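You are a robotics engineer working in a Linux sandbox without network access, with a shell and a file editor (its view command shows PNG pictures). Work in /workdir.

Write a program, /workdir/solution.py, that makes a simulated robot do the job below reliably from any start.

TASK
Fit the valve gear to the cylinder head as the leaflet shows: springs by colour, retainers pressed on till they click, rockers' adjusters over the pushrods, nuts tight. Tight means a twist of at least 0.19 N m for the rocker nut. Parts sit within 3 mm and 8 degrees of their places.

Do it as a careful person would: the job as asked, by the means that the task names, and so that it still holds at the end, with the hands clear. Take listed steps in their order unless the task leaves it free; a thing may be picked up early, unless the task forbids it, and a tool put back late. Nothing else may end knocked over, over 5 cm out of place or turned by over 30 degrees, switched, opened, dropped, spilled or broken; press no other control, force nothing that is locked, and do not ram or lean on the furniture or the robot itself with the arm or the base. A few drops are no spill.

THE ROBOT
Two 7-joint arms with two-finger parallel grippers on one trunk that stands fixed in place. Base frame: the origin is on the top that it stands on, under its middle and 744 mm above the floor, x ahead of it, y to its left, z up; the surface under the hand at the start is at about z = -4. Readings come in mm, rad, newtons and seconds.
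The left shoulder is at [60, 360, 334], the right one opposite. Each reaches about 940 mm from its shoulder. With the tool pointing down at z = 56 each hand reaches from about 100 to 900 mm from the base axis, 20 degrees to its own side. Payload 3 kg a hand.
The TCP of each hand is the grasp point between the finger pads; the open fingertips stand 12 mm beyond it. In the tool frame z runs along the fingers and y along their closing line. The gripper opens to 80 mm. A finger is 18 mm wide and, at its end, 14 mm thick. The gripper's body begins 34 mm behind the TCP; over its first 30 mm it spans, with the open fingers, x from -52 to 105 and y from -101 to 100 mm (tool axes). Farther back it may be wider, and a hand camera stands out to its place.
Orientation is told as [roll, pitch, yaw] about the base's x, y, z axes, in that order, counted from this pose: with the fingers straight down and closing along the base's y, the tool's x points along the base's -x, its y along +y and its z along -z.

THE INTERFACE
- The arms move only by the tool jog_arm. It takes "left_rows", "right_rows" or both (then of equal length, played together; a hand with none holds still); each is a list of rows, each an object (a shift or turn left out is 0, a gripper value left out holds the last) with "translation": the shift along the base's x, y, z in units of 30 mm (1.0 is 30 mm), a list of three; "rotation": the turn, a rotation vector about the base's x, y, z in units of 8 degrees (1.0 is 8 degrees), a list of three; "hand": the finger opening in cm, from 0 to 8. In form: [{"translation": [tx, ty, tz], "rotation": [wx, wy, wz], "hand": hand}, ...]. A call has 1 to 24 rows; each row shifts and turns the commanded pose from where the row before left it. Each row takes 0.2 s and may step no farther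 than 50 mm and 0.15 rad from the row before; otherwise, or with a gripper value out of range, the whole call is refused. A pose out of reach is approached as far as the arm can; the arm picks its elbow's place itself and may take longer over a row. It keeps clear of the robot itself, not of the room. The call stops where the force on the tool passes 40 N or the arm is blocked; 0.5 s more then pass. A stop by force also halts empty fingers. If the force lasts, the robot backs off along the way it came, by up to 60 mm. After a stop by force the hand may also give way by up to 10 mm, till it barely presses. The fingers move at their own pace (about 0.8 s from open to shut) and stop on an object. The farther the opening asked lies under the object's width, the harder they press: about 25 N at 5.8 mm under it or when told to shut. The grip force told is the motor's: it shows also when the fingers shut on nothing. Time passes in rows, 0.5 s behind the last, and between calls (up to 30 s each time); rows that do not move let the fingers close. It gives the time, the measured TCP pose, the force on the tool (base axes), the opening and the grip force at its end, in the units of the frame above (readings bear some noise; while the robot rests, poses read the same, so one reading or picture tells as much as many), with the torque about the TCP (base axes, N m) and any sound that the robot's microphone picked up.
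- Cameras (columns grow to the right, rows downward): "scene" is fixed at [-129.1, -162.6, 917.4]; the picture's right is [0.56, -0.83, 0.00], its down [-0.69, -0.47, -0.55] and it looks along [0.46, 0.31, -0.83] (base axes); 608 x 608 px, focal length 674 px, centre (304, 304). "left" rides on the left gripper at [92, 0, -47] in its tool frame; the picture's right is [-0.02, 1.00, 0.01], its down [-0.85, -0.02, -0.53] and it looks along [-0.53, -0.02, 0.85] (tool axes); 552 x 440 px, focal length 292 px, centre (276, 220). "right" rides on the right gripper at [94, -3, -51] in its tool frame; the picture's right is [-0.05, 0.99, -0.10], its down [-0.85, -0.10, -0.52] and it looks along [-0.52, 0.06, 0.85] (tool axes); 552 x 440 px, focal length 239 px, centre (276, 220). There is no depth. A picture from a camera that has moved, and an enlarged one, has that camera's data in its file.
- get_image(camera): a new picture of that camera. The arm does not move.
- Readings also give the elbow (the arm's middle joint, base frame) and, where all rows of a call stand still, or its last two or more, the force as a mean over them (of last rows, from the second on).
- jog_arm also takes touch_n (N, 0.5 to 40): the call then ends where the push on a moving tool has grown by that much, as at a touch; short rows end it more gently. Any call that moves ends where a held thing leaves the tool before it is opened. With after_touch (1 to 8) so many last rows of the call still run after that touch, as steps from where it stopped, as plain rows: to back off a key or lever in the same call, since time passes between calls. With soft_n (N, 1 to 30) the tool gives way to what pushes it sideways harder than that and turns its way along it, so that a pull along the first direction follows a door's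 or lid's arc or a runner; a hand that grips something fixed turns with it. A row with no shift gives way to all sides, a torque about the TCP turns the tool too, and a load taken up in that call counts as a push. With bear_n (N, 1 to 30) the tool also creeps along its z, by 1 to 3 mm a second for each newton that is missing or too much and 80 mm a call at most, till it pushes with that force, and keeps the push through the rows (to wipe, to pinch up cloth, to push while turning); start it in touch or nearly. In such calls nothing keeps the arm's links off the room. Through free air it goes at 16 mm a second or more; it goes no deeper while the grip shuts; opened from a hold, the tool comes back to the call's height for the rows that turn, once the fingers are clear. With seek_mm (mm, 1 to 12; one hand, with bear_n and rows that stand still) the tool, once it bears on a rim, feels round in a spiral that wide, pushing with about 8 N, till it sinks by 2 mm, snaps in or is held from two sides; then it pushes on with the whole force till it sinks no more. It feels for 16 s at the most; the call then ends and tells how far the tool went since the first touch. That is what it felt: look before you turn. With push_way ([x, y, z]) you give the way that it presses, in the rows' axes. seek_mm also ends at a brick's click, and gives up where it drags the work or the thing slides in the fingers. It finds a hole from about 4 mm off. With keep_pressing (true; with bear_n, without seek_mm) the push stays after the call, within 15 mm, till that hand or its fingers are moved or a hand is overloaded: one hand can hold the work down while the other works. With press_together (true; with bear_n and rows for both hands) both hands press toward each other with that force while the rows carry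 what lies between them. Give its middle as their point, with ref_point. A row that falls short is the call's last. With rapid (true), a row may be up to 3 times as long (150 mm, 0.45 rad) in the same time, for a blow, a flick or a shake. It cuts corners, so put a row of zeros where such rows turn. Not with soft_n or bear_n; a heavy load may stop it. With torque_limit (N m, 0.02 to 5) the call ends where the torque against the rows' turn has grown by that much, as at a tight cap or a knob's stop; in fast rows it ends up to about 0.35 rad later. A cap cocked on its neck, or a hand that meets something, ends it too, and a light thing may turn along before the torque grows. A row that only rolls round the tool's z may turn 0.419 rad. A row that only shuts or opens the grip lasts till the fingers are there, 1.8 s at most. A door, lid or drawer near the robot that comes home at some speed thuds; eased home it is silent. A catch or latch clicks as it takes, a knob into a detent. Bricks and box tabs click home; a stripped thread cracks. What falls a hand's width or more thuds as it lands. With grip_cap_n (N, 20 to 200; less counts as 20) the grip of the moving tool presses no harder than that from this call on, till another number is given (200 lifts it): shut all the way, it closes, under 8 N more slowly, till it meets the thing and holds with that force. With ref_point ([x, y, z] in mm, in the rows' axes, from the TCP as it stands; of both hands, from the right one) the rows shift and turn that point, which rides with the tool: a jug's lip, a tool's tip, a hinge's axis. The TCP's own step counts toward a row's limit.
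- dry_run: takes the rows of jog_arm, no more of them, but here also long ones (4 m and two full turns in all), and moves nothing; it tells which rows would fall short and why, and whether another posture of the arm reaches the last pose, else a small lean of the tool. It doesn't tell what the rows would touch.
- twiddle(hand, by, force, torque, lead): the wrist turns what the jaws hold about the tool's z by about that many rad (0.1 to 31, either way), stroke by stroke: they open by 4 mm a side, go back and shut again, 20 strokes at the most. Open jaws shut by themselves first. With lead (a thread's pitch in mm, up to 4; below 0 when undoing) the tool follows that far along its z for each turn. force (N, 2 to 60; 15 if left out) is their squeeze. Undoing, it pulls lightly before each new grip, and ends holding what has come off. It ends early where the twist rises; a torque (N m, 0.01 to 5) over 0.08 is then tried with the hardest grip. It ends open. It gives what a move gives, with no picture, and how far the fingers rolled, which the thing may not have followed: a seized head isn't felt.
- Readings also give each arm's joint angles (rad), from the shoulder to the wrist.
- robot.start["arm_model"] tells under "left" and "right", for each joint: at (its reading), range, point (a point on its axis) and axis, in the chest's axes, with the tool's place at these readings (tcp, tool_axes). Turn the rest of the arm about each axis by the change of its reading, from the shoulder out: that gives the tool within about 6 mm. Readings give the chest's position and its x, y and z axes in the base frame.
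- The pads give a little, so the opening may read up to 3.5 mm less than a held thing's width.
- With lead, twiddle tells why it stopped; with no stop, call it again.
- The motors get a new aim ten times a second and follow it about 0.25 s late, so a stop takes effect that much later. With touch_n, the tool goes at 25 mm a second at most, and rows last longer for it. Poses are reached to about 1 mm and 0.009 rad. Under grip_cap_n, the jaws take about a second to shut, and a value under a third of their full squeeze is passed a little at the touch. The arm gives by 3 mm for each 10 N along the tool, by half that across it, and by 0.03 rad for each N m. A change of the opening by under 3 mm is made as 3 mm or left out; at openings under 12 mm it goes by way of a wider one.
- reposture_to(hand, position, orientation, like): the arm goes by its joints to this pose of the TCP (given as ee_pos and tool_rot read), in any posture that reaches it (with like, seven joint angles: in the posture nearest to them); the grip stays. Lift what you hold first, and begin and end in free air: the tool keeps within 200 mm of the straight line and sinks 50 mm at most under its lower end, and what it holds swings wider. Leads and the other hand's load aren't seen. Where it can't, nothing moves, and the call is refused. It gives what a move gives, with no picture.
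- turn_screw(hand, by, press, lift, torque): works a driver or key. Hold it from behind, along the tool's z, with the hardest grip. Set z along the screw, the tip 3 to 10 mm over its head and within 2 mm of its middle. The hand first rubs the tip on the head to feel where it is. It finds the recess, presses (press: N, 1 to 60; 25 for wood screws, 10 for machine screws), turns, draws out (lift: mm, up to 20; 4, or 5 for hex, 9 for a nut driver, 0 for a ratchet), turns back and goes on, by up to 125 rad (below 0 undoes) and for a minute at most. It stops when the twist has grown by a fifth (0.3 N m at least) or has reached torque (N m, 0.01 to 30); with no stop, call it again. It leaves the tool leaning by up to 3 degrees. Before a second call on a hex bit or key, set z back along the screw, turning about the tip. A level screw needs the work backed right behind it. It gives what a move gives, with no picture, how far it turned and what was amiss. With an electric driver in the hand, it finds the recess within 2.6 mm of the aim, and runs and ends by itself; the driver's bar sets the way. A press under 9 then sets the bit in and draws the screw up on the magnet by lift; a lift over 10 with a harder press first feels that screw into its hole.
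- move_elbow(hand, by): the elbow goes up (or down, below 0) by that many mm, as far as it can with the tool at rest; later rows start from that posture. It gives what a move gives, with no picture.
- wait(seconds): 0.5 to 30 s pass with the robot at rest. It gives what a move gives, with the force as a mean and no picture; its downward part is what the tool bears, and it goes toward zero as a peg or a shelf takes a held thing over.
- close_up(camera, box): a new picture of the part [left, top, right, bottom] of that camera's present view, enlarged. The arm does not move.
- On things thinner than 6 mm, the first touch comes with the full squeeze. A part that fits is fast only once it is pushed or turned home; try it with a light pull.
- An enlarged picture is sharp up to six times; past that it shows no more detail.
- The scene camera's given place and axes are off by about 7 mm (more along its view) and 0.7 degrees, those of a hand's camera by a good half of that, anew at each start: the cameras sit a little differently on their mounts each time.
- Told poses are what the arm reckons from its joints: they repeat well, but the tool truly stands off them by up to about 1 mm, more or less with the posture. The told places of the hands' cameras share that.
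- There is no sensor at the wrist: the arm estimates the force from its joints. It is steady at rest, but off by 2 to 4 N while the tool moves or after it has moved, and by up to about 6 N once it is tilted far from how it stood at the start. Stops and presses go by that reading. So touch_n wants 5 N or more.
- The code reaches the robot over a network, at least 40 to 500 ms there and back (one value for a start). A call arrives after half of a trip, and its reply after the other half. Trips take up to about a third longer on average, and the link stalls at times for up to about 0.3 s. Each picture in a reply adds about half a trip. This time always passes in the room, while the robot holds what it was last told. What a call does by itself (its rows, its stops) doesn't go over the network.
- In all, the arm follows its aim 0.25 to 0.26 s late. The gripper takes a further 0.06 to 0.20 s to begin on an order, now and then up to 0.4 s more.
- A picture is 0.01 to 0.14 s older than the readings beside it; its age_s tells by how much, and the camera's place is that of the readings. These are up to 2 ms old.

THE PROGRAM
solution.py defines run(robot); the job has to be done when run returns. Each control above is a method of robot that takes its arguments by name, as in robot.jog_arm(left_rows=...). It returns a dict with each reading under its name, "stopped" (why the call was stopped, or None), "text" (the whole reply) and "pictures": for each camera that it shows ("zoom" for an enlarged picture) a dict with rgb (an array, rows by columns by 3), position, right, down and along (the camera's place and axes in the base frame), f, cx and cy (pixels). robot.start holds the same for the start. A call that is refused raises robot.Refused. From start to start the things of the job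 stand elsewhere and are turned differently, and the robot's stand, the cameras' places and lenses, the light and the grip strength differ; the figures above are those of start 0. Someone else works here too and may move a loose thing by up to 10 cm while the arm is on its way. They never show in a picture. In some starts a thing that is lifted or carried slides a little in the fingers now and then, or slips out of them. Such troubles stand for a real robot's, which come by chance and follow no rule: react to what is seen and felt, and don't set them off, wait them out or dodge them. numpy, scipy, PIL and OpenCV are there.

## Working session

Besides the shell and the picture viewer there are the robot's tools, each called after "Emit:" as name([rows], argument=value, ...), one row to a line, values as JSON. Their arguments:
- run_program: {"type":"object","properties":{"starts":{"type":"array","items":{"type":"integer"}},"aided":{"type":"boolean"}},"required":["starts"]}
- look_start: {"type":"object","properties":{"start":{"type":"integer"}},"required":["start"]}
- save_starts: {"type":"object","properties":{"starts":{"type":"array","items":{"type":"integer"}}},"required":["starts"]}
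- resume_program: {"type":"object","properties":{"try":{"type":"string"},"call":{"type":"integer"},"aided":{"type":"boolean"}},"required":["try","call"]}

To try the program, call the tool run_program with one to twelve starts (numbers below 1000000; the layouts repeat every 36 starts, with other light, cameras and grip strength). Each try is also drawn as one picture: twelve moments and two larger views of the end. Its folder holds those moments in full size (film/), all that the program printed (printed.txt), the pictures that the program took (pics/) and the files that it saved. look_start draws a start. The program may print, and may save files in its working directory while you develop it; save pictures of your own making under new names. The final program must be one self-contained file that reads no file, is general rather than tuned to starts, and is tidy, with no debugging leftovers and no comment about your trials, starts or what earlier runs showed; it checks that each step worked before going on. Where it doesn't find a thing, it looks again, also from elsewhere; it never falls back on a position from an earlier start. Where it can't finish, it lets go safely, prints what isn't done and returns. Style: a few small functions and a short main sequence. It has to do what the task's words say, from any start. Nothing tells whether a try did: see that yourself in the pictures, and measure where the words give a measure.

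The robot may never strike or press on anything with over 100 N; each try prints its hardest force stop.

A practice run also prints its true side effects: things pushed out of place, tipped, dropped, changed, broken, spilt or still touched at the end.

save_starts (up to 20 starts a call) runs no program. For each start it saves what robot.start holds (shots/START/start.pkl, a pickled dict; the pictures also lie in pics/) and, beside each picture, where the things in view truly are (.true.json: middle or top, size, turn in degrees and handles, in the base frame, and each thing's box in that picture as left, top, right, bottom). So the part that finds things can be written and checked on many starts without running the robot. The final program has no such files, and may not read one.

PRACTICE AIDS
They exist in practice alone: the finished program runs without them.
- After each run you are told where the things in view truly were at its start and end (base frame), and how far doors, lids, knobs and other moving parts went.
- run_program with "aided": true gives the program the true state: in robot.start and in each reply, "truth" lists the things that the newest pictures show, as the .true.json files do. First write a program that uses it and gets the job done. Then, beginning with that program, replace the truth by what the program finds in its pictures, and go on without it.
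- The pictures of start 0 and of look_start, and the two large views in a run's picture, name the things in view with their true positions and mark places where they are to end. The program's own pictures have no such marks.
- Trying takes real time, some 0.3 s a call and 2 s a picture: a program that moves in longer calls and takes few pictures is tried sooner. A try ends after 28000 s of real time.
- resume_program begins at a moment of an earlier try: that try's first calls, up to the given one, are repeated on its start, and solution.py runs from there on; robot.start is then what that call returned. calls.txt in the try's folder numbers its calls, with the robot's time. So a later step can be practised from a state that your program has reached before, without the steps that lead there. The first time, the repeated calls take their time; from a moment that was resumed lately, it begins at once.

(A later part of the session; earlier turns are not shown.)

Emit:
run_program(starts=[42,45,53,54,55,56,57,58,59,60], aided=true)

```text
start 42: the program ran to its end; ended at 139 s after 67 calls; force stops 0; side effects: none; picture: runs/029_start42/film.png
truly, at the start (base frame, mm): cylinder head middle [283.0, -123.0, 70.0], turned -76.0 degrees; red valve spring middle [240.0, 240.0, 26.0], turned 5.0 degrees; pushrod middle [321.0, 103.0, 50.0], turned -27.0 degrees; rocker arm middle [397.0, -329.0, 20.0], turned -116.0 degrees; blue valve spring middle [252.0, 116.0, 26.0], turned -137.0 degrees; pushrod middle [322.0, 157.0, 50.0], turned -64.0 degrees; rocker arm middle [531.0, -345.0, 10.0], turned -56.0 degrees; blue valve spring middle [364.0, 1.0, 26.0], turned -136.0 degrees; pushrod middle [323.0, 211.0, 50.0], turned 51.0 degrees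; rocker arm middle [423.0, -391.0, 20.0], turned 100.0 degrees; red valve spring middle [259.0, 161.0, 26.0], turned 103.0 degrees; pushrod middle [324.0, 265.0, 50.0], turned 165.0 degrees; rocker arm middle [511.0, -430.0, 20.0], turned 95.0 degrees; spring retainer middle [119.0, 142.0, 12.0], turned -115.0 degrees; rocker nut middle [267.0, -292.0, 17.0], turned 59.0 degrees; spring retainer middle [189.0, 154.0, 12.0], turned -129.0 degrees
truly, at the end (base frame, mm): cylinder head middle [283.0, -123.0, 70.0], turned -76.0 degrees; red valve spring middle [240.0, 240.0, 26.0], turned 5.0 degrees; pushrod middle [321.0, 103.0, 50.0], turned -27.0 degrees; rocker arm middle [397.0, -329.0, 20.0], turned -116.0 degrees; blue valve spring middle [252.0, 116.0, 26.0], turned -137.0 degrees; pushrod middle [322.0, 157.0, 50.0], turned -64.0 degrees; rocker arm middle [531.0, -345.0, 10.0], turned -56.0 degrees; blue valve spring middle [364.0, 1.0, 26.0], turned -136.0 degrees; pushrod middle [323.0, 211.0, 50.0], turned 51.0 degrees; rocker arm middle [423.0, -391.0, 20.0], turned 100.0 degrees; red valve spring middle [259.0, 161.0, 26.0], turned 103.0 degrees; pushrod middle [324.0, 265.0, 50.0], turned 165.0 degrees; rocker arm middle [511.0, -430.0, 20.0], turned 95.0 degrees; spring retainer middle [119.0, 142.0, 12.0], turned -115.0 degrees; rocker nut middle [267.0, -292.0, 17.0], turned 59.0 degrees; spring retainer middle [189.0, 154.0, 12.0], turned -129.0 degrees

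start 45: the program ran to its end; ended at 143 s after 67 calls; force stops 0; side effects: none; picture: runs/029_start45/film.png
truly, at the start (base frame, mm): cylinder head middle [308.0, -119.0, 69.0], turned -80.0 degrees; red valve spring middle [296.0, 116.0, 25.0], turned 48.0 degrees; pushrod middle [394.0, 94.0, 48.0], turned 68.0 degrees; rocker arm middle [430.0, -158.0, 19.0], turned 169.0 degrees; blue valve spring middle [287.0, 241.0, 25.0], turned 139.0 degrees; pushrod middle [374.0, 143.0, 48.0], turned 78.0 degrees; rocker arm middle [239.0, -453.0, 6.0], turned 69.0 degrees; blue valve spring middle [300.0, 174.0, 25.0], turned -23.0 degrees; pushrod middle [355.0, 193.0, 48.0], turned -137.0 degrees; rocker arm middle [487.0, -432.0, 19.0], turned -103.0 degrees; pushrod middle [336.0, 242.0, 48.0], turned 51.0 degrees; rocker arm middle [506.0, -367.0, 19.0], turned 31.0 degrees; spring retainer middle [204.0, 220.0, 12.0], turned -104.0 degrees; rocker nut middle [319.0, -299.0, 17.0], turned 71.0 degrees; spring retainer middle [206.0, 162.0, 12.0], turned -135.0 degrees; rocker nut middle [257.0, -301.0, 17.0], turned 168.0 degrees
truly, at the end (base frame, mm): cylinder head middle [308.0, -119.0, 69.0], turned -80.0 degrees; red valve spring middle [296.0, 116.0, 25.0], turned 48.0 degrees; pushrod middle [394.0, 94.0, 48.0], turned 68.0 degrees; rocker arm middle [430.0, -158.0, 19.0], turned 169.0 degrees; blue valve spring middle [287.0, 241.0, 25.0], turned 139.0 degrees; pushrod middle [374.0, 143.0, 48.0], turned 78.0 degrees; rocker arm middle [239.0, -453.0, 6.0], turned 69.0 degrees; blue valve spring middle [300.0, 174.0, 25.0], turned -23.0 degrees; pushrod middle [355.0, 193.0, 48.0], turned -137.0 degrees; rocker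 arm middle [487.0, -432.0, 19.0], turned -103.0 degrees; red valve spring middle [314.0, 55.0, 25.0], turned 69.0 degrees; pushrod middle [336.0, 242.0, 48.0], turned 51.0 degrees; rocker arm middle [506.0, -367.0, 19.0], turned 31.0 degrees; spring retainer middle [204.0, 220.0, 12.0], turned -104.0 degrees; rocker nut middle [319.0, -299.0, 17.0], turned 71.0 degrees; spring retainer middle [206.0, 162.0, 12.0], turned -135.0 degrees

start 53: the program ran to its end; ended at 150 s after 67 calls; force stops 0; side effects: none; picture: runs/029_start53/film.png
truly, at the start (base frame, mm): cylinder head middle [322.0, -172.0, 68.0], turned -73.0 degrees; red valve spring middle [333.0, 2.0, 28.0], turned -57.0 degrees; pushrod middle [397.0, 28.0, 49.0], turned -146.0 degrees; rocker arm middle [511.0, -507.0, 22.0], turned 50.0 degrees; blue valve spring middle [282.0, 139.0, 28.0], turned -8.0 degrees; pushrod middle [387.0, 76.0, 49.0], turned 79.0 degrees; rocker arm middle [427.0, -89.0, 22.0], turned -62.0 degrees; blue valve spring middle [346.0, 46.0, 28.0], turned -52.0 degrees; pushrod middle [376.0, 124.0, 49.0], turned 46.0 degrees; rocker arm middle [265.0, -484.0, 13.0], turned -59.0 degrees; red valve spring middle [292.0, 85.0, 28.0], turned 91.0 degrees; pushrod middle [366.0, 172.0, 49.0], turned -142.0 degrees; rocker arm middle [586.0, -526.0, 10.0], turned -45.0 degrees; spring retainer middle [147.0, 199.0, 4.0], turned -2.0 degrees; rocker nut middle [331.0, -362.0, 20.0], turned -118.0 degrees; spring retainer middle [187.0, 86.0, 16.0], turned -37.0 degrees
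truly, at the end (base frame, mm): cylinder head middle [322.0, -172.0, 68.0], turned -73.0 degrees; red valve spring middle [333.0, 2.0, 28.0], turned -57.0 degrees; pushrod middle [397.0, 28.0, 49.0], turned -146.0 degrees; rocker arm middle [511.0, -507.0, 22.0], turned 50.0 degrees; blue valve spring middle [282.0, 139.0, 28.0], turned -8.0 degrees; pushrod middle [387.0, 76.0, 49.0], turned 79.0 degrees; rocker arm middle [427.0, -89.0, 22.0], turned -62.0 degrees; blue valve spring middle [346.0, 46.0, 28.0], turned -52.0 degrees; pushrod middle [376.0, 124.0, 49.0], turned 46.0 degrees; rocker arm middle [265.0, -484.0, 13.0], turned -59.0 degrees; red valve spring middle [292.0, 85.0, 28.0], turned 91.0 degrees; pushrod middle [366.0, 172.0, 49.0], turned -142.0 degrees; rocker arm middle [586.0, -526.0, 10.0], turned -45.0 degrees; spring retainer middle [147.0, 199.0, 4.0], turned -2.0 degrees; spring retainer middle [187.0, 86.0, 16.0], turned -37.0 degrees; rocker nut middle [286.0, -411.0, 20.0], turned -158.0 degrees

start 54: the program ran to its end; ended at 138 s after 66 calls; force stops 0; side effects: none; picture: runs/029_start54/film.png
truly, at the start (base frame, mm): cylinder head middle [301.0, 81.0, 65.0], turned -99.0 degrees; red valve spring middle [347.0, 230.0, 24.0], turned -41.0 degrees; pushrod middle [415.0, 230.0, 46.0], turned -49.0 degrees; rocker arm middle [430.0, 109.0, 18.0], turned -27.0 degrees; blue valve spring middle [335.0, 446.0, 24.0], turned 10.0 degrees; pushrod middle [417.0, 279.0, 46.0], turned 143.0 degrees; rocker arm middle [296.0, -217.0, 18.0], turned 37.0 degrees; blue valve spring middle [350.0, 293.0, 24.0], turned -144.0 degrees; pushrod middle [420.0, 329.0, 46.0], turned -159.0 degrees; rocker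 arm middle [186.0, -56.0, 18.0], turned 50.0 degrees; red valve spring middle [373.0, 362.0, 24.0], turned 176.0 degrees; pushrod middle [422.0, 379.0, 46.0], turned -56.0 degrees; rocker arm middle [349.0, -139.0, 18.0], turned -58.0 degrees; spring retainer middle [229.0, 532.0, 0.0], turned -134.0 degrees; rocker nut middle [255.0, -70.0, 16.0], turned 5.0 degrees; spring retainer middle [236.0, 405.0, 12.0], turned 28.0 degrees
truly, at the end (base frame, mm): cylinder head middle [301.0, 81.0, 65.0], turned -99.0 degrees; red valve spring middle [347.0, 230.0, 24.0], turned -41.0 degrees; pushrod middle [415.0, 230.0, 46.0], turned -49.0 degrees; rocker arm middle [430.0, 109.0, 18.0], turned -27.0 degrees; blue valve spring middle [335.0, 446.0, 24.0], turned 10.0 degrees; pushrod middle [417.0, 279.0, 46.0], turned 143.0 degrees; blue valve spring middle [350.0, 293.0, 24.0], turned -144.0 degrees; pushrod middle [420.0, 329.0, 46.0], turned -159.0 degrees; rocker arm middle [186.0, -56.0, 18.0], turned 50.0 degrees; red valve spring middle [373.0, 362.0, 24.0], turned 176.0 degrees; pushrod middle [422.0, 379.0, 46.0], turned -56.0 degrees; spring retainer middle [229.0, 532.0, 0.0], turned -134.0 degrees; rocker nut middle [255.0, -70.0, 16.0], turned 5.0 degrees; spring retainer middle [236.0, 405.0, 12.0], turned 28.0 degrees; rocker nut middle [285.0, -104.0, 16.0], turned -29.0 degrees; spring retainer middle [214.0, 321.0, 12.0], turned 78.0 degrees

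start 55: the program ran to its end; ended at 133 s after 65 calls; force stops 0; side effects: none; picture: runs/029_start55/film.png
truly, at the start (base frame, mm): cylinder head middle [312.0, 39.0, 65.0], turned -98.0 degrees; red valve spring middle [370.0, 251.0, 27.0], turned 124.0 degrees; pushrod middle [415.0, 236.0, 48.0], turned 131.0 degrees; rocker arm middle [418.0, -3.0, 22.0], turned -104.0 degrees; blue valve spring middle [384.0, 344.0, 27.0], turned 147.0 degrees; pushrod middle [441.0, 275.0, 48.0], turned 101.0 degrees; rocker arm middle [379.0, -211.0, 22.0], turned 97.0 degrees; blue valve spring middle [414.0, 402.0, 27.0], turned -165.0 degrees; pushrod middle [468.0, 313.0, 48.0], turned 157.0 degrees; rocker arm middle [304.0, -350.0, 22.0], turned -51.0 degrees; red valve spring middle [350.0, 176.0, 27.0], turned -115.0 degrees; pushrod middle [494.0, 352.0, 48.0], turned 49.0 degrees; rocker arm middle [439.0, -342.0, 12.0], turned 86.0 degrees; spring retainer middle [271.0, 419.0, 15.0], turned -14.0 degrees; rocker nut middle [198.0, -83.0, 19.0], turned -147.0 degrees; spring retainer middle [310.0, 366.0, 15.0], turned -67.0 degrees
truly, at the end (base frame, mm): cylinder head middle [312.0, 39.0, 65.0], turned -98.0 degrees; red valve spring middle [370.0, 251.0, 27.0], turned 124.0 degrees; pushrod middle [415.0, 236.0, 48.0], turned 131.0 degrees; rocker arm middle [418.0, -3.0, 22.0], turned -104.0 degrees; blue valve spring middle [384.0, 344.0, 27.0], turned 147.0 degrees; pushrod middle [441.0, 275.0, 48.0], turned 101.0 degrees; rocker arm middle [379.0, -211.0, 22.0], turned 97.0 degrees; blue valve spring middle [414.0, 402.0, 27.0], turned -165.0 degrees; pushrod middle [468.0, 313.0, 48.0], turned 157.0 degrees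; rocker arm middle [304.0, -350.0, 22.0], turned -51.0 degrees; red valve spring middle [350.0, 176.0, 27.0], turned -115.0 degrees; pushrod middle [494.0, 352.0, 48.0], turned 49.0 degrees; rocker arm middle [439.0, -342.0, 12.0], turned 86.0 degrees; rocker nut middle [198.0, -83.0, 19.0], turned -147.0 degrees; spring retainer middle [310.0, 366.0, 15.0], turned -67.0 degrees; rocker nut middle [192.0, -174.0, 19.0], turned -158.0 degrees

start 56: the program ran to its end; ended at 130 s after 64 calls; force stops 0; side effects: none; picture: runs/029_start56/film.png
truly, at the start (base frame, mm): cylinder head middle [301.0, -85.0, 63.0], turned -88.0 degrees; red valve spring middle [358.0, 90.0, 24.0], turned -134.0 degrees; pushrod middle [411.0, 101.0, 45.0], turned 157.0 degrees; rocker arm middle [342.0, -291.0, 19.0], turned -118.0 degrees; blue valve spring middle [330.0, 261.0, 24.0], turned 122.0 degrees; pushrod middle [401.0, 148.0, 45.0], turned 41.0 degrees; rocker arm middle [449.0, -439.0, 19.0], turned 92.0 degrees; blue valve spring middle [323.0, 174.0, 24.0], turned 70.0 degrees; pushrod middle [391.0, 194.0, 45.0], turned -126.0 degrees; rocker arm middle [468.0, -354.0, 19.0], turned 149.0 degrees; red valve spring middle [336.0, 212.0, 24.0], turned 135.0 degrees; pushrod middle [381.0, 240.0, 45.0], turned -76.0 degrees; rocker arm middle [399.0, -140.0, 19.0], turned 157.0 degrees; spring retainer middle [283.0, 241.0, 13.0], turned -158.0 degrees; rocker nut middle [294.0, -243.0, 17.0], turned 176.0 degrees; spring retainer middle [220.0, 218.0, 13.0], turned -23.0 degrees
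truly, at the end (base frame, mm): cylinder head middle [301.0, -85.0, 63.0], turned -88.0 degrees; red valve spring middle [358.0, 90.0, 24.0], turned -134.0 degrees; pushrod middle [411.0, 101.0, 45.0], turned 157.0 degrees; rocker arm middle [342.0, -291.0, 19.0], turned -118.0 degrees; pushrod middle [401.0, 148.0, 45.0], turned 41.0 degrees; rocker arm middle [449.0, -439.0, 19.0], turned 92.0 degrees; blue valve spring middle [323.0, 174.0, 24.0], turned 70.0 degrees; pushrod middle [391.0, 194.0, 45.0], turned -126.0 degrees; rocker arm middle [468.0, -354.0, 19.0], turned 149.0 degrees; red valve spring middle [336.0, 212.0, 24.0], turned 135.0 degrees; pushrod middle [381.0, 240.0, 45.0], turned -76.0 degrees; rocker arm middle [399.0, -140.0, 19.0], turned 157.0 degrees; rocker nut middle [294.0, -243.0, 17.0], turned 176.0 degrees; spring retainer middle [220.0, 218.0, 13.0], turned -23.0 degrees; rocker nut middle [252.0, -295.0, 17.0], turned -79.0 degrees; spring retainer middle [254.0, 124.0, 13.0], turned 85.0 degrees

start 57: the program ran to its end; ended at 141 s after 66 calls; force stops 0; side effects: none; picture: runs/029_start57/film.png
truly, at the start (base frame, mm): cylinder head middle [310.0, -21.0, 63.0], turned -96.0 degrees; red valve spring middle [368.0, 165.0, 24.0], turned -84.0 degrees; pushrod middle [411.0, 156.0, 45.0], turned 54.0 degrees; rocker arm middle [426.0, -173.0, 18.0], turned 124.0 degrees; blue valve spring middle [370.0, 329.0, 24.0], turned -66.0 degrees; pushrod middle [420.0, 204.0, 45.0], turned 90.0 degrees; rocker arm middle [421.0, 29.0, 18.0], turned -139.0 degrees; blue valve spring middle [366.0, 216.0, 24.0], turned -10.0 degrees; pushrod middle [429.0, 252.0, 45.0], turned -147.0 degrees;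 rocker arm middle [222.0, -394.0, 11.0], turned 30.0 degrees; red valve spring middle [345.0, 285.0, 24.0], turned 44.0 degrees; pushrod middle [438.0, 299.0, 45.0], turned -8.0 degrees; rocker arm middle [332.0, -416.0, 7.0], turned 115.0 degrees; spring retainer middle [243.0, 300.0, 11.0], turned 114.0 degrees; rocker nut middle [238.0, -176.0, 16.0], turned 120.0 degrees; spring retainer middle [311.0, 250.0, 11.0], turned 59.0 degrees
truly, at the end (base frame, mm): cylinder head middle [310.0, -21.0, 63.0], turned -96.0 degrees; red valve spring middle [368.0, 165.0, 24.0], turned -84.0 degrees; pushrod middle [411.0, 156.0, 45.0], turned 54.0 degrees; rocker arm middle [426.0, -173.0, 18.0], turned 124.0 degrees; blue valve spring middle [370.0, 329.0, 24.0], turned -66.0 degrees; pushrod middle [420.0, 204.0, 45.0], turned 90.0 degrees; rocker arm middle [421.0, 29.0, 18.0], turned -139.0 degrees; blue valve spring middle [366.0, 216.0, 24.0], turned -10.0 degrees; pushrod middle [429.0, 252.0, 45.0], turned -147.0 degrees; rocker arm middle [222.0, -394.0, 11.0], turned 30.0 degrees; red valve spring middle [345.0, 285.0, 24.0], turned 44.0 degrees; pushrod middle [438.0, 299.0, 45.0], turned -8.0 degrees; rocker arm middle [332.0, -416.0, 7.0], turned 115.0 degrees; spring retainer middle [243.0, 300.0, 11.0], turned 114.0 degrees; rocker nut middle [238.0, -176.0, 16.0], turned 120.0 degrees; spring retainer middle [311.0, 250.0, 11.0], turned 59.0 degrees

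start 58: the program ran to its end; ended at 140 s after 66 calls; force stops 0; side effects: none; picture: runs/029_start58/film.png
truly, at the start (base frame, mm): cylinder head middle [333.0, -96.0, 70.0], turned -76.0 degrees; red valve spring middle [290.0, 165.0, 27.0], turned -97.0 degrees; pushrod middle [424.0, 89.0, 50.0], turned -56.0 degrees; rocker arm middle [563.0, -439.0, 21.0], turned 29.0 degrees; blue valve spring middle [265.0, 274.0, 27.0], turned -139.0 degrees; pushrod middle [416.0, 141.0, 50.0], turned 72.0 degrees; rocker arm middle [443.0, -456.0, 21.0], turned 5.0 degrees; blue valve spring middle [305.0, 119.0, 27.0], turned -76.0 degrees; pushrod middle [407.0, 192.0, 50.0], turned 63.0 degrees; rocker arm middle [482.0, -127.0, 21.0], turned 48.0 degrees; red valve spring middle [326.0, 87.0, 27.0], turned 139.0 degrees; pushrod middle [398.0, 244.0, 50.0], turned 19.0 degrees; rocker arm middle [423.0, -343.0, 21.0], turned 83.0 degrees; spring retainer middle [168.0, 231.0, 14.0], turned -22.0 degrees; rocker nut middle [279.0, -285.0, 18.0], turned -150.0 degrees; spring retainer middle [230.0, 192.0, 14.0], turned -120.0 degrees
truly, at the end (base frame, mm): cylinder head middle [333.0, -96.0, 70.0], turned -76.0 degrees; red valve spring middle [290.0, 165.0, 27.0], turned -97.0 degrees; pushrod middle [424.0, 89.0, 50.0], turned -56.0 degrees; rocker arm middle [563.0, -439.0, 21.0], turned 29.0 degrees; blue valve spring middle [265.0, 274.0, 27.0], turned -139.0 degrees; pushrod middle [416.0, 141.0, 50.0], turned 72.0 degrees; rocker arm middle [443.0, -456.0, 21.0], turned 5.0 degrees; blue valve spring middle [305.0, 119.0, 27.0], turned -76.0 degrees; pushrod middle [407.0, 192.0, 50.0], turned 63.0 degrees; rocker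 arm middle [482.0, -127.0, 21.0], turned 48.0 degrees; red valve spring middle [326.0, 87.0, 27.0], turned 139.0 degrees; pushrod middle [398.0, 244.0, 50.0], turned 19.0 degrees; rocker arm middle [423.0, -343.0, 21.0], turned 83.0 degrees; spring retainer middle [168.0, 231.0, 14.0], turned -22.0 degrees; rocker nut middle [279.0, -285.0, 18.0], turned -150.0 degrees; spring retainer middle [230.0, 192.0, 14.0], turned -120.0 degrees

start 59: the program ran to its end; ended at 134 s after 65 calls; force stops 0; side effects: none; picture: runs/029_start59/film.png
truly, at the start (base frame, mm): cylinder head middle [312.0, -104.0, 68.0], turned -71.0 degrees; red valve spring middle [347.0, 91.0, 28.0], turned -158.0 degrees; pushrod middle [353.0, 227.0, 49.0], turned 86.0 degrees; rocker arm middle [440.0, -261.0, 22.0], turned 28.0 degrees; blue valve spring middle [309.0, 158.0, 28.0], turned -74.0 degrees; pushrod middle [367.0, 180.0, 49.0], turned 20.0 degrees; rocker arm middle [353.0, -355.0, 22.0], turned 80.0 degrees; blue valve spring middle [321.0, 52.0, 28.0], turned -117.0 degrees; pushrod middle [382.0, 134.0, 49.0], turned -6.0 degrees; rocker arm middle [268.0, -492.0, 22.0], turned -31.0 degrees; red valve spring middle [297.0, 219.0, 28.0], turned 114.0 degrees; pushrod middle [397.0, 88.0, 49.0], turned -146.0 degrees; rocker arm middle [371.0, -503.0, 22.0], turned -176.0 degrees; spring retainer middle [108.0, 134.0, 4.0], turned 120.0 degrees; rocker nut middle [246.0, -328.0, 20.0], turned 43.0 degrees; spring retainer middle [211.0, 163.0, 15.0], turned -20.0 degrees
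truly, at the end (base frame, mm): cylinder head middle [312.0, -104.0, 68.0], turned -71.0 degrees; red valve spring middle [347.0, 91.0, 28.0], turned -158.0 degrees; pushrod middle [353.0, 227.0, 49.0], turned 86.0 degrees; rocker arm middle [440.0, -261.0, 22.0], turned 28.0 degrees; blue valve spring middle [309.0, 158.0, 28.0], turned -74.0 degrees; pushrod middle [367.0, 180.0, 49.0], turned 20.0 degrees; rocker arm middle [353.0, -355.0, 22.0], turned 80.0 degrees; blue valve spring middle [321.0, 52.0, 28.0], turned -117.0 degrees; pushrod middle [382.0, 134.0, 49.0], turned -6.0 degrees; rocker arm middle [268.0, -492.0, 22.0], turned -31.0 degrees; red valve spring middle [297.0, 219.0, 28.0], turned 114.0 degrees; pushrod middle [397.0, 88.0, 49.0], turned -146.0 degrees; rocker arm middle [371.0, -503.0, 22.0], turned -176.0 degrees; spring retainer middle [108.0, 134.0, 4.0], turned 120.0 degrees; rocker nut middle [246.0, -328.0, 20.0], turned 43.0 degrees; spring retainer middle [211.0, 163.0, 15.0], turned -20.0 degrees

start 60: the program ran to its end; ended at 138 s after 67 calls; force stops 0; side effects: none; picture: runs/029_start60/film.png
truly, at the start (base frame, mm): cylinder head middle [305.0, 0.0, 69.0], turned -87.0 degrees; red valve spring middle [326.0, 247.0, 27.0], turned -67.0 degrees; pushrod middle [428.0, 208.0, 49.0], turned 178.0 degrees; rocker arm middle [446.0, -245.0, 21.0], turned -111.0 degrees; blue valve spring middle [350.0, 360.0, 27.0], turned -171.0 degrees; pushrod middle [422.0, 259.0, 49.0], turned -85.0 degrees; rocker arm middle [498.0, -283.0, 16.0], turned -36.0 degrees; blue valve spring middle [351.0, 196.0, 27.0], turned 8.0 degrees; pushrod middle [417.0, 310.0, 49.0], turned -144.0 degrees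; rocker arm middle [354.0, -281.0, 21.0], turned 113.0 degrees; red valve spring middle [304.0, 305.0, 27.0], turned -109.0 degrees; pushrod middle [411.0, 361.0, 49.0], turned 30.0 degrees; rocker arm middle [242.0, -347.0, 21.0], turned 97.0 degrees; spring retainer middle [161.0, 255.0, 3.0], turned -67.0 degrees; rocker nut middle [221.0, -160.0, 19.0], turned 49.0 degrees; spring retainer middle [244.0, 294.0, 14.0], turned -28.0 degrees
truly, at the end (base frame, mm): cylinder head middle [305.0, 0.0, 69.0], turned -87.0 degrees; red valve spring middle [326.0, 247.0, 27.0], turned -67.0 degrees; pushrod middle [428.0, 208.0, 49.0], turned 178.0 degrees; rocker arm middle [446.0, -245.0, 21.0], turned -111.0 degrees; blue valve spring middle [350.0, 360.0, 27.0], turned -171.0 degrees; pushrod middle [422.0, 259.0, 49.0], turned -85.0 degrees; rocker arm middle [498.0, -283.0, 16.0], turned -36.0 degrees; blue valve spring middle [351.0, 196.0, 27.0], turned 8.0 degrees; pushrod middle [417.0, 310.0, 49.0], turned -144.0 degrees; rocker arm middle [354.0, -281.0, 21.0], turned 113.0 degrees; red valve spring middle [304.0, 305.0, 27.0], turned -109.0 degrees; pushrod middle [411.0, 361.0, 49.0], turned 30.0 degrees; rocker arm middle [242.0, -347.0, 21.0], turned 97.0 degrees; spring retainer middle [161.0, 255.0, 3.0], turned -67.0 degrees; rocker nut middle [221.0, -160.0, 19.0], turned 49.0 degrees; spring retainer middle [244.0, 294.0, 14.0], turned -28.0 degrees
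```

Emit:
run_program(starts=[61,62,64,65,66,67,68,69,70,71], aided=true)

```text
start 61: the program ran to its end; ended at 131 s after 66 calls; force stops 0; side effects: none; picture: runs/030_start61/film.png
truly, at the start (base frame, mm): cylinder head middle [317.0, 237.0, 72.0], turned -93.0 degrees; red valve spring middle [351.0, 401.0, 28.0], turned -162.0 degrees; pushrod middle [450.0, 382.0, 51.0], turned 40.0 degrees; rocker arm middle [384.0, 68.0, 22.0], turned 92.0 degrees; blue valve spring middle [391.0, 591.0, 28.0], turned 96.0 degrees; pushrod middle [449.0, 436.0, 51.0], turned 15.0 degrees; rocker arm middle [357.0, -162.0, 16.0], turned -157.0 degrees; blue valve spring middle [363.0, 511.0, 28.0], turned 161.0 degrees; pushrod middle [448.0, 490.0, 51.0], turned -150.0 degrees; rocker arm middle [205.0, 1.0, 22.0], turned -27.0 degrees; red valve spring middle [390.0, 441.0, 28.0], turned -80.0 degrees; pushrod middle [447.0, 543.0, 51.0], turned 179.0 degrees; rocker arm middle [438.0, -55.0, 22.0], turned 100.0 degrees; spring retainer middle [292.0, 590.0, 14.0], turned -155.0 degrees; rocker nut middle [227.0, 102.0, 19.0], turned 31.0 degrees; spring retainer middle [320.0, 554.0, 14.0], turned -111.0 degrees
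truly, at the end (base frame, mm): cylinder head middle [317.0, 237.0, 72.0], turned -93.0 degrees; red valve spring middle [351.0, 401.0, 28.0], turned -162.0 degrees; pushrod middle [450.0, 382.0, 51.0], turned 40.0 degrees; rocker arm middle [384.0, 68.0, 22.0], turned 92.0 degrees; blue valve spring middle [391.0, 591.0, 28.0], turned 96.0 degrees; pushrod middle [449.0, 436.0, 51.0], turned 15.0 degrees; rocker arm middle [357.0, -162.0, 16.0], turned -157.0 degrees; blue valve spring middle [363.0, 511.0, 28.0], turned 161.0 degrees; pushrod middle [448.0, 490.0, 51.0], turned -150.0 degrees; rocker arm middle [205.0, 1.0, 22.0], turned -27.0 degrees; red valve spring middle [390.0, 441.0, 28.0], turned -80.0 degrees; pushrod middle [447.0, 543.0, 51.0], turned 179.0 degrees; rocker arm middle [438.0, -55.0, 22.0], turned 100.0 degrees; spring retainer middle [292.0, 590.0, 14.0], turned -155.0 degrees; rocker nut middle [227.0, 102.0, 19.0], turned 31.0 degrees; spring retainer middle [320.0, 554.0, 14.0], turned -111.0 degrees

start 62: the program ran to its end; ended at 141 s after 67 calls; force stops 0; side effects: none; picture: runs/030_start62/film.png
truly, at the start (base frame, mm): cylinder head middle [323.0, -125.0, 62.0], turned -161.0 degrees; red valve spring middle [330.0, 200.0, 21.0], turned 179.0 degrees; pushrod middle [385.0, 167.0, 43.0], turned 173.0 degrees; rocker arm middle [521.0, -361.0, 6.0], turned -179.0 degrees; blue valve spring middle [310.0, 48.0, 21.0], turned 98.0 degrees; pushrod middle [396.0, 118.0, 43.0], turned -177.0 degrees; rocker arm middle [392.0, -258.0, 15.0], turned -163.0 degrees; blue valve spring middle [337.0, 1.0, 21.0], turned -150.0 degrees; pushrod middle [407.0, 68.0, 43.0], turned -80.0 degrees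; rocker arm middle [252.0, -313.0, 15.0], turned 17.0 degrees; red valve spring middle [304.0, 138.0, 21.0], turned -120.0 degrees; pushrod middle [417.0, 19.0, 43.0], turned 86.0 degrees; rocker arm middle [244.0, -560.0, 4.0], turned -107.0 degrees; spring retainer middle [270.0, 307.0, -3.0], turned -18.0 degrees; rocker nut middle [273.0, -252.0, 13.0], turned 3.0 degrees; spring retainer middle [286.0, 97.0, 8.0], turned 93.0 degrees
truly, at the end (base frame, mm): cylinder head middle [323.0, -125.0, 62.0], turned -161.0 degrees; red valve spring middle [330.0, 200.0, 21.0], turned 179.0 degrees; pushrod middle [385.0, 167.0, 43.0], turned 173.0 degrees; blue valve spring middle [310.0, 48.0, 21.0], turned 98.0 degrees; pushrod middle [396.0, 118.0, 43.0], turned -177.0 degrees; rocker arm middle [392.0, -258.0, 15.0], turned -163.0 degrees; blue valve spring middle [337.0, 1.0, 21.0], turned -150.0 degrees; pushrod middle [407.0, 68.0, 43.0], turned -80.0 degrees; rocker arm middle [252.0, -313.0, 15.0], turned 17.0 degrees; red valve spring middle [304.0, 138.0, 21.0], turned -120.0 degrees; pushrod middle [417.0, 19.0, 43.0], turned 86.0 degrees; rocker arm middle [244.0, -560.0, 4.0], turned -107.0 degrees; spring retainer middle [270.0, 307.0, -3.0], turned -18.0 degrees; rocker nut middle [273.0, -252.0, 13.0], turned 3.0 degrees; spring retainer middle [286.0, 97.0, 8.0], turned 93.0 degrees; rocker nut middle [326.0, -392.0, 13.0], turned -179.0 degrees

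start 64: the program ran to its end; ended at 127 s after 63 calls; force stops 0; side effects: none; picture: runs/030_start64/film.png
truly, at the start (base frame, mm): cylinder head middle [247.0, 16.0, 61.0], turned 103.0 degrees; red valve spring middle [268.0, 387.0, 21.0], turned 87.0 degrees; pushrod middle [390.0, 193.0, 42.0], turned -75.0 degrees; rocker arm middle [417.0, -376.0, 4.0], turned 83.0 degrees; blue valve spring middle [291.0, 271.0, 21.0], turned 102.0 degrees; pushrod middle [387.0, 241.0, 42.0], turned -122.0 degrees; rocker arm middle [318.0, -223.0, 16.0], turned 18.0 degrees; blue valve spring middle [284.0, 231.0, 21.0], turned 84.0 degrees; pushrod middle [383.0, 288.0, 42.0], turned 30.0 degrees; rocker arm middle [395.0, -242.0, 16.0], turned -4.0 degrees; red valve spring middle [266.0, 320.0, 21.0], turned -22.0 degrees; pushrod middle [380.0, 336.0, 42.0], turned -16.0 degrees; rocker arm middle [419.0, -333.0, 16.0], turned 43.0 degrees; spring retainer middle [188.0, 354.0, 9.0], turned -140.0 degrees; rocker nut middle [262.0, -138.0, 14.0], turned -139.0 degrees; spring retainer middle [218.0, 295.0, 9.0], turned -3.0 degrees
truly, at the end (base frame, mm): cylinder head middle [247.0, 16.0, 61.0], turned 103.0 degrees; red valve spring middle [268.0, 387.0, 21.0], turned 87.0 degrees; pushrod middle [390.0, 193.0, 42.0], turned -75.0 degrees; rocker arm middle [417.0, -376.0, 4.0], turned 83.0 degrees; blue valve spring middle [291.0, 271.0, 21.0], turned 102.0 degrees; pushrod middle [387.0, 241.0, 42.0], turned -122.0 degrees; rocker arm middle [318.0, -223.0, 16.0], turned 18.0 degrees; blue valve spring middle [284.0, 231.0, 21.0], turned 84.0 degrees; pushrod middle [383.0, 288.0, 42.0], turned 30.0 degrees; rocker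 arm middle [395.0, -242.0, 16.0], turned -4.0 degrees; red valve spring middle [266.0, 320.0, 21.0], turned -22.0 degrees; pushrod middle [380.0, 336.0, 42.0], turned -16.0 degrees; rocker arm middle [419.0, -333.0, 16.0], turned 43.0 degrees; spring retainer middle [188.0, 354.0, 9.0], turned -140.0 degrees; rocker nut middle [262.0, -138.0, 14.0], turned -139.0 degrees; spring retainer middle [218.0, 295.0, 9.0], turned -3.0 degrees

start 65: the program ran to its end; ended at 128 s after 63 calls; force stops 0; side effects: none; picture: runs/030_start65/film.png
truly, at the start (base frame, mm): cylinder head middle [333.0, -63.0, 61.0], turned 15.0 degrees; red valve spring middle [342.0, 215.0, 21.0], turned -159.0 degrees; pushrod middle [397.0, 312.0, 42.0], turned 108.0 degrees; rocker arm middle [459.0, -331.0, 16.0], turned -3.0 degrees; blue valve spring middle [335.0, 305.0, 21.0], turned -79.0 degrees; pushrod middle [391.0, 264.0, 42.0], turned 123.0 degrees; rocker arm middle [211.0, -384.0, 7.0], turned -81.0 degrees; blue valve spring middle [327.0, 258.0, 21.0], turned 71.0 degrees; pushrod middle [385.0, 216.0, 42.0], turned -18.0 degrees; rocker arm middle [331.0, -388.0, 16.0], turned 8.0 degrees; red valve spring middle [335.0, 146.0, 21.0], turned 48.0 degrees; pushrod middle [379.0, 168.0, 42.0], turned 53.0 degrees; rocker arm middle [211.0, -293.0, 5.0], turned 9.0 degrees; spring retainer middle [263.0, 354.0, 9.0], turned 79.0 degrees; rocker nut middle [242.0, -195.0, 13.0], turned 60.0 degrees; spring retainer middle [174.0, 280.0, 9.0], turned -27.0 degrees
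truly, at the end (base frame, mm): cylinder head middle [333.0, -63.0, 61.0], turned 15.0 degrees; red valve spring middle [342.0, 215.0, 21.0], turned -159.0 degrees; pushrod middle [397.0, 312.0, 42.0], turned 108.0 degrees; rocker arm middle [459.0, -331.0, 16.0], turned -3.0 degrees; blue valve spring middle [335.0, 305.0, 21.0], turned -79.0 degrees; pushrod middle [391.0, 264.0, 42.0], turned 123.0 degrees; rocker arm middle [211.0, -384.0, 7.0], turned -81.0 degrees; blue valve spring middle [327.0, 258.0, 21.0], turned 71.0 degrees; pushrod middle [385.0, 216.0, 42.0], turned -18.0 degrees; rocker arm middle [331.0, -388.0, 16.0], turned 8.0 degrees; red valve spring middle [335.0, 146.0, 21.0], turned 48.0 degrees; pushrod middle [379.0, 168.0, 42.0], turned 53.0 degrees; rocker arm middle [211.0, -293.0, 5.0], turned 9.0 degrees; spring retainer middle [263.0, 354.0, 9.0], turned 79.0 degrees; rocker nut middle [242.0, -195.0, 13.0], turned 60.0 degrees; spring retainer middle [174.0, 280.0, 9.0], turned -27.0 degrees

start 66: the program ran to its end; ended at 132 s after 65 calls; force stops 0; side effects: none; picture: runs/030_start66/film.png
truly, at the start (base frame, mm): cylinder head middle [278.0, -128.0, 63.0], turned -26.0 degrees; red valve spring middle [315.0, 61.0, 25.0], turned 109.0 degrees; pushrod middle [402.0, 33.0, 45.0], turned -25.0 degrees; rocker arm middle [380.0, -302.0, 20.0], turned -60.0 degrees; blue valve spring middle [311.0, 194.0, 25.0], turned -42.0 degrees; pushrod middle [388.0, 78.0, 45.0], turned 66.0 degrees; rocker arm middle [489.0, -496.0, 20.0], turned -141.0 degrees; blue valve spring middle [265.0, 96.0, 25.0], turned 84.0 degrees; pushrod middle [375.0, 122.0, 45.0], turned -93.0 degrees; rocker arm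 middle [379.0, -427.0, 20.0], turned -103.0 degrees; red valve spring middle [319.0, 119.0, 25.0], turned 28.0 degrees; pushrod middle [361.0, 166.0, 45.0], turned -138.0 degrees; rocker arm middle [354.0, -495.0, 20.0], turned 90.0 degrees; spring retainer middle [126.0, 122.0, 1.0], turned 103.0 degrees; rocker nut middle [295.0, -328.0, 18.0], turned 55.0 degrees; spring retainer middle [231.0, 130.0, 13.0], turned -62.0 degrees
truly, at the end (base frame, mm): cylinder head middle [278.0, -128.0, 63.0], turned -26.0 degrees; red valve spring middle [315.0, 61.0, 25.0], turned 109.0 degrees; pushrod middle [402.0, 33.0, 45.0], turned -25.0 degrees; rocker arm middle [380.0, -302.0, 20.0], turned -60.0 degrees; blue valve spring middle [311.0, 194.0, 25.0], turned -42.0 degrees; pushrod middle [388.0, 78.0, 45.0], turned 66.0 degrees; rocker arm middle [489.0, -496.0, 20.0], turned -141.0 degrees; blue valve spring middle [265.0, 96.0, 25.0], turned 84.0 degrees; pushrod middle [375.0, 122.0, 45.0], turned -93.0 degrees; rocker arm middle [379.0, -427.0, 20.0], turned -103.0 degrees; red valve spring middle [319.0, 119.0, 25.0], turned 28.0 degrees; pushrod middle [361.0, 166.0, 45.0], turned -138.0 degrees; rocker arm middle [354.0, -495.0, 20.0], turned 90.0 degrees; spring retainer middle [126.0, 122.0, 1.0], turned 103.0 degrees; rocker nut middle [295.0, -328.0, 18.0], turned 55.0 degrees; spring retainer middle [231.0, 130.0, 13.0], turned -62.0 degrees

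start 67: the program ran to its end; ended at 148 s after 65 calls; force stops 0; side effects: none; picture: runs/030_start67/film.png
truly, at the start (base frame, mm): cylinder head middle [340.0, -178.0, 64.0], turned -75.0 degrees; red valve spring middle [347.0, -3.0, 26.0], turned -75.0 degrees; pushrod middle [423.0, 36.0, 46.0], turned -143.0 degrees; rocker arm middle [533.0, -572.0, 9.0], turned 105.0 degrees; blue valve spring middle [293.0, 168.0, 26.0], turned -98.0 degrees; pushrod middle [408.0, 80.0, 46.0], turned -155.0 degrees; rocker arm middle [506.0, -497.0, 20.0], turned -134.0 degrees; blue valve spring middle [327.0, 74.0, 26.0], turned -99.0 degrees; pushrod middle [394.0, 124.0, 46.0], turned 162.0 degrees; rocker arm middle [245.0, -363.0, 9.0], turned 32.0 degrees; red valve spring middle [359.0, 45.0, 26.0], turned -137.0 degrees; pushrod middle [379.0, 168.0, 46.0], turned -169.0 degrees; rocker arm middle [223.0, -283.0, 8.0], turned 157.0 degrees; spring retainer middle [103.0, 203.0, 3.0], turned 62.0 degrees; rocker nut middle [373.0, -350.0, 18.0], turned -6.0 degrees; spring retainer middle [182.0, 111.0, 14.0], turned 21.0 degrees
truly, at the end (base frame, mm): cylinder head middle [340.0, -178.0, 64.0], turned -75.0 degrees; red valve spring middle [347.0, -3.0, 26.0], turned -75.0 degrees; pushrod middle [423.0, 36.0, 46.0], turned -143.0 degrees; rocker arm middle [533.0, -572.0, 9.0], turned 105.0 degrees; blue valve spring middle [293.0, 168.0, 26.0], turned -98.0 degrees; pushrod middle [408.0, 80.0, 46.0], turned -155.0 degrees; rocker arm middle [506.0, -497.0, 20.0], turned -134.0 degrees; blue valve spring middle [327.0, 74.0, 26.0], turned -99.0 degrees; pushrod middle [394.0, 124.0, 46.0], turned 162.0 degrees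; rocker arm middle [245.0, -363.0, 9.0], turned 32.0 degrees; red valve spring middle [359.0, 45.0, 26.0], turned -137.0 degrees; pushrod middle [379.0, 168.0, 46.0], turned -169.0 degrees; rocker arm middle [223.0, -283.0, 8.0], turned 157.0 degrees; spring retainer middle [103.0, 203.0, 3.0], turned 62.0 degrees; spring retainer middle [182.0, 111.0, 14.0], turned 21.0 degrees; rocker nut middle [351.0, -377.0, 18.0], turned 113.0 degrees

start 68: the program ran to its end; ended at 128 s after 64 calls; force stops 0; side effects: none; picture: runs/030_start68/film.png
truly, at the start (base frame, mm): cylinder head middle [314.0, 134.0, 63.0], turned -92.0 degrees; red valve spring middle [251.0, 504.0, 25.0], turned -160.0 degrees; pushrod middle [404.0, 342.0, 46.0], turned -141.0 degrees; rocker arm middle [204.0, 18.0, 7.0], turned 50.0 degrees; blue valve spring middle [326.0, 363.0, 25.0], turned -7.0 degrees; pushrod middle [389.0, 386.0, 46.0], turned -178.0 degrees; rocker arm middle [435.0, -233.0, 20.0], turned -110.0 degrees; blue valve spring middle [323.0, 402.0, 25.0], turned -90.0 degrees; pushrod middle [375.0, 430.0, 46.0], turned -159.0 degrees; rocker arm middle [284.0, -204.0, 20.0], turned 51.0 degrees; red valve spring middle [319.0, 320.0, 25.0], turned -59.0 degrees; pushrod middle [361.0, 474.0, 46.0], turned -140.0 degrees; rocker arm middle [522.0, -144.0, 11.0], turned 131.0 degrees; spring retainer middle [209.0, 552.0, 2.0], turned -149.0 degrees; rocker nut middle [270.0, -44.0, 18.0], turned -168.0 degrees; spring retainer middle [204.0, 389.0, 14.0], turned 142.0 degrees
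truly, at the end (base frame, mm): cylinder head middle [314.0, 134.0, 63.0], turned -92.0 degrees; red valve spring middle [251.0, 504.0, 25.0], turned -160.0 degrees; pushrod middle [404.0, 342.0, 46.0], turned -141.0 degrees; rocker arm middle [204.0, 18.0, 7.0], turned 50.0 degrees; blue valve spring middle [326.0, 363.0, 25.0], turned -7.0 degrees; pushrod middle [389.0, 386.0, 46.0], turned -178.0 degrees; rocker arm middle [435.0, -233.0, 20.0], turned -110.0 degrees; blue valve spring middle [323.0, 402.0, 25.0], turned -90.0 degrees; pushrod middle [375.0, 430.0, 46.0], turned -159.0 degrees; rocker arm middle [284.0, -204.0, 20.0], turned 51.0 degrees; red valve spring middle [319.0, 320.0, 25.0], turned -59.0 degrees; pushrod middle [361.0, 474.0, 46.0], turned -140.0 degrees; rocker arm middle [522.0, -144.0, 11.0], turned 131.0 degrees; spring retainer middle [209.0, 552.0, 2.0], turned -149.0 degrees; rocker nut middle [270.0, -44.0, 18.0], turned -168.0 degrees; spring retainer middle [204.0, 389.0, 14.0], turned 142.0 degrees

start 69: the program ran to its end; ended at 143 s after 66 calls; force stops 0; side effects: none; picture: runs/030_start69/film.png
truly, at the start (base frame, mm): cylinder head middle [305.0, -106.0, 62.0], turned -87.0 degrees; red valve spring middle [288.0, 99.0, 20.0], turned 13.0 degrees; pushrod middle [398.0, 61.0, 42.0], turned -91.0 degrees; rocker arm middle [520.0, -349.0, 4.0], turned -101.0 degrees; blue valve spring middle [282.0, 216.0, 20.0], turned -77.0 degrees; pushrod middle [388.0, 112.0, 42.0], turned 82.0 degrees; rocker arm middle [220.0, -384.0, 2.0], turned -17.0 degrees; blue valve spring middle [320.0, 72.0, 20.0], turned -117.0 degrees; pushrod middle [379.0, 162.0, 42.0], turned 3.0 degrees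; rocker arm middle [383.0, -419.0, 14.0], turned 80.0 degrees; red valve spring middle [288.0, 167.0, 20.0], turned -64.0 degrees; pushrod middle [369.0, 212.0, 42.0], turned 84.0 degrees; rocker arm middle [471.0, -443.0, 14.0], turned 134.0 degrees; spring retainer middle [99.0, 185.0, -5.0], turned 110.0 degrees; rocker nut middle [239.0, -272.0, 12.0], turned -170.0 degrees; spring retainer middle [223.0, 164.0, 7.0], turned 74.0 degrees
truly, at the end (base frame, mm): cylinder head middle [305.0, -106.0, 62.0], turned -87.0 degrees; red valve spring middle [288.0, 99.0, 20.0], turned 13.0 degrees; pushrod middle [398.0, 61.0, 42.0], turned -91.0 degrees; rocker arm middle [520.0, -349.0, 4.0], turned -101.0 degrees; blue valve spring middle [282.0, 216.0, 20.0], turned -77.0 degrees; pushrod middle [388.0, 112.0, 42.0], turned 82.0 degrees; rocker arm middle [220.0, -384.0, 2.0], turned -17.0 degrees; blue valve spring middle [320.0, 72.0, 20.0], turned -117.0 degrees; pushrod middle [379.0, 162.0, 42.0], turned 3.0 degrees; rocker arm middle [383.0, -419.0, 14.0], turned 80.0 degrees; red valve spring middle [288.0, 167.0, 20.0], turned -64.0 degrees; pushrod middle [369.0, 212.0, 42.0], turned 84.0 degrees; rocker arm middle [471.0, -443.0, 14.0], turned 134.0 degrees; spring retainer middle [99.0, 185.0, -5.0], turned 110.0 degrees; rocker nut middle [239.0, -272.0, 12.0], turned -170.0 degrees; spring retainer middle [223.0, 164.0, 7.0], turned 74.0 degrees

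start 70: the program ran to its end; ended at 137 s after 64 calls; force stops 0; side effects: none; picture: runs/030_start70/film.png
truly, at the start (base frame, mm): cylinder head middle [298.0, -29.0, 64.0], turned -167.0 degrees; red valve spring middle [327.0, 152.0, 26.0], turned 89.0 degrees; pushrod middle [403.0, 143.0, 46.0], turned -109.0 degrees; rocker arm middle [454.0, -408.0, 21.0], turned -74.0 degrees; blue valve spring middle [285.0, 256.0, 26.0], turned 56.0 degrees; pushrod middle [395.0, 189.0, 46.0], turned -29.0 degrees; rocker arm middle [433.0, -108.0, 21.0], turned 159.0 degrees; blue valve spring middle [330.0, 195.0, 26.0], turned -79.0 degrees; pushrod middle [387.0, 234.0, 46.0], turned -165.0 degrees; rocker arm middle [420.0, -217.0, 21.0], turned -147.0 degrees; red valve spring middle [355.0, 75.0, 26.0], turned 38.0 degrees; pushrod middle [379.0, 280.0, 46.0], turned -90.0 degrees; rocker arm middle [308.0, -483.0, 11.0], turned 18.0 degrees; rocker nut middle [357.0, -173.0, 19.0], turned -56.0 degrees; spring retainer middle [246.0, 235.0, 15.0], turned 66.0 degrees; rocker nut middle [357.0, -327.0, 19.0], turned 116.0 degrees
truly, at the end (base frame, mm): cylinder head middle [298.0, -29.0, 64.0], turned -167.0 degrees; red valve spring middle [327.0, 152.0, 26.0], turned 89.0 degrees; pushrod middle [403.0, 143.0, 46.0], turned -109.0 degrees; rocker arm middle [454.0, -408.0, 21.0], turned -74.0 degrees; blue valve spring middle [285.0, 256.0, 26.0], turned 56.0 degrees; pushrod middle [395.0, 189.0, 46.0], turned -29.0 degrees; rocker arm middle [433.0, -108.0, 21.0], turned 159.0 degrees; blue valve spring middle [330.0, 195.0, 26.0], turned -79.0 degrees; pushrod middle [387.0, 234.0, 46.0], turned -165.0 degrees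; rocker arm middle [420.0, -217.0, 21.0], turned -147.0 degrees; red valve spring middle [355.0, 75.0, 26.0], turned 38.0 degrees; pushrod middle [379.0, 280.0, 46.0], turned -90.0 degrees; rocker arm middle [308.0, -483.0, 11.0], turned 18.0 degrees; spring retainer middle [152.0, 162.0, 3.0], turned 154.0 degrees; rocker nut middle [357.0, -173.0, 19.0], turned -56.0 degrees; spring retainer middle [246.0, 235.0, 15.0], turned 66.0 degrees

start 71: the program ran to its end; ended at 135 s after 67 calls; force stops 0; side effects: none; picture: runs/030_start71/film.png
truly, at the start (base frame, mm): cylinder head middle [328.0, 7.0, 63.0], turned -97.0 degrees; red valve spring middle [376.0, 167.0, 23.0], turned -124.0 degrees; pushrod middle [430.0, 192.0, 45.0], turned -150.0 degrees; rocker arm middle [457.0, -89.0, 18.0], turned 12.0 degrees; blue valve spring middle [389.0, 300.0, 23.0], turned -4.0 degrees; pushrod middle [447.0, 238.0, 45.0], turned 1.0 degrees; rocker arm middle [448.0, 5.0, 18.0], turned -120.0 degrees; blue valve spring middle [348.0, 217.0, 23.0], turned 87.0 degrees; pushrod middle [463.0, 284.0, 45.0], turned -1.0 degrees; rocker arm middle [397.0, -359.0, 18.0], turned 43.0 degrees; red valve spring middle [418.0, 343.0, 23.0], turned 49.0 degrees; pushrod middle [480.0, 329.0, 45.0], turned -121.0 degrees; rocker arm middle [236.0, -391.0, 6.0], turned 57.0 degrees; spring retainer middle [175.0, 296.0, -1.0], turned -95.0 degrees; rocker nut middle [310.0, -196.0, 16.0], turned -36.0 degrees; spring retainer middle [344.0, 269.0, 11.0], turned 58.0 degrees
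truly, at the end (base frame, mm): cylinder head middle [328.0, 7.0, 63.0], turned -97.0 degrees; red valve spring middle [376.0, 167.0, 23.0], turned -124.0 degrees; pushrod middle [430.0, 192.0, 45.0], turned -150.0 degrees; rocker arm middle [457.0, -89.0, 18.0], turned 12.0 degrees; blue valve spring middle [389.0, 300.0, 23.0], turned -4.0 degrees; pushrod middle [447.0, 238.0, 45.0], turned 1.0 degrees; rocker arm middle [448.0, 5.0, 18.0], turned -120.0 degrees; blue valve spring middle [348.0, 217.0, 23.0], turned 87.0 degrees; pushrod middle [463.0, 284.0, 45.0], turned -1.0 degrees; rocker arm middle [397.0, -359.0, 18.0], turned 43.0 degrees; red valve spring middle [418.0, 343.0, 23.0], turned 49.0 degrees; pushrod middle [480.0, 329.0, 45.0], turned -121.0 degrees; rocker arm middle [236.0, -391.0, 6.0], turned 57.0 degrees; spring retainer middle [175.0, 296.0, -1.0], turned -95.0 degrees; rocker nut middle [310.0, -196.0, 16.0], turned -36.0 degrees; spring retainer middle [344.0, 269.0, 11.0], turned 58.0 degrees
```

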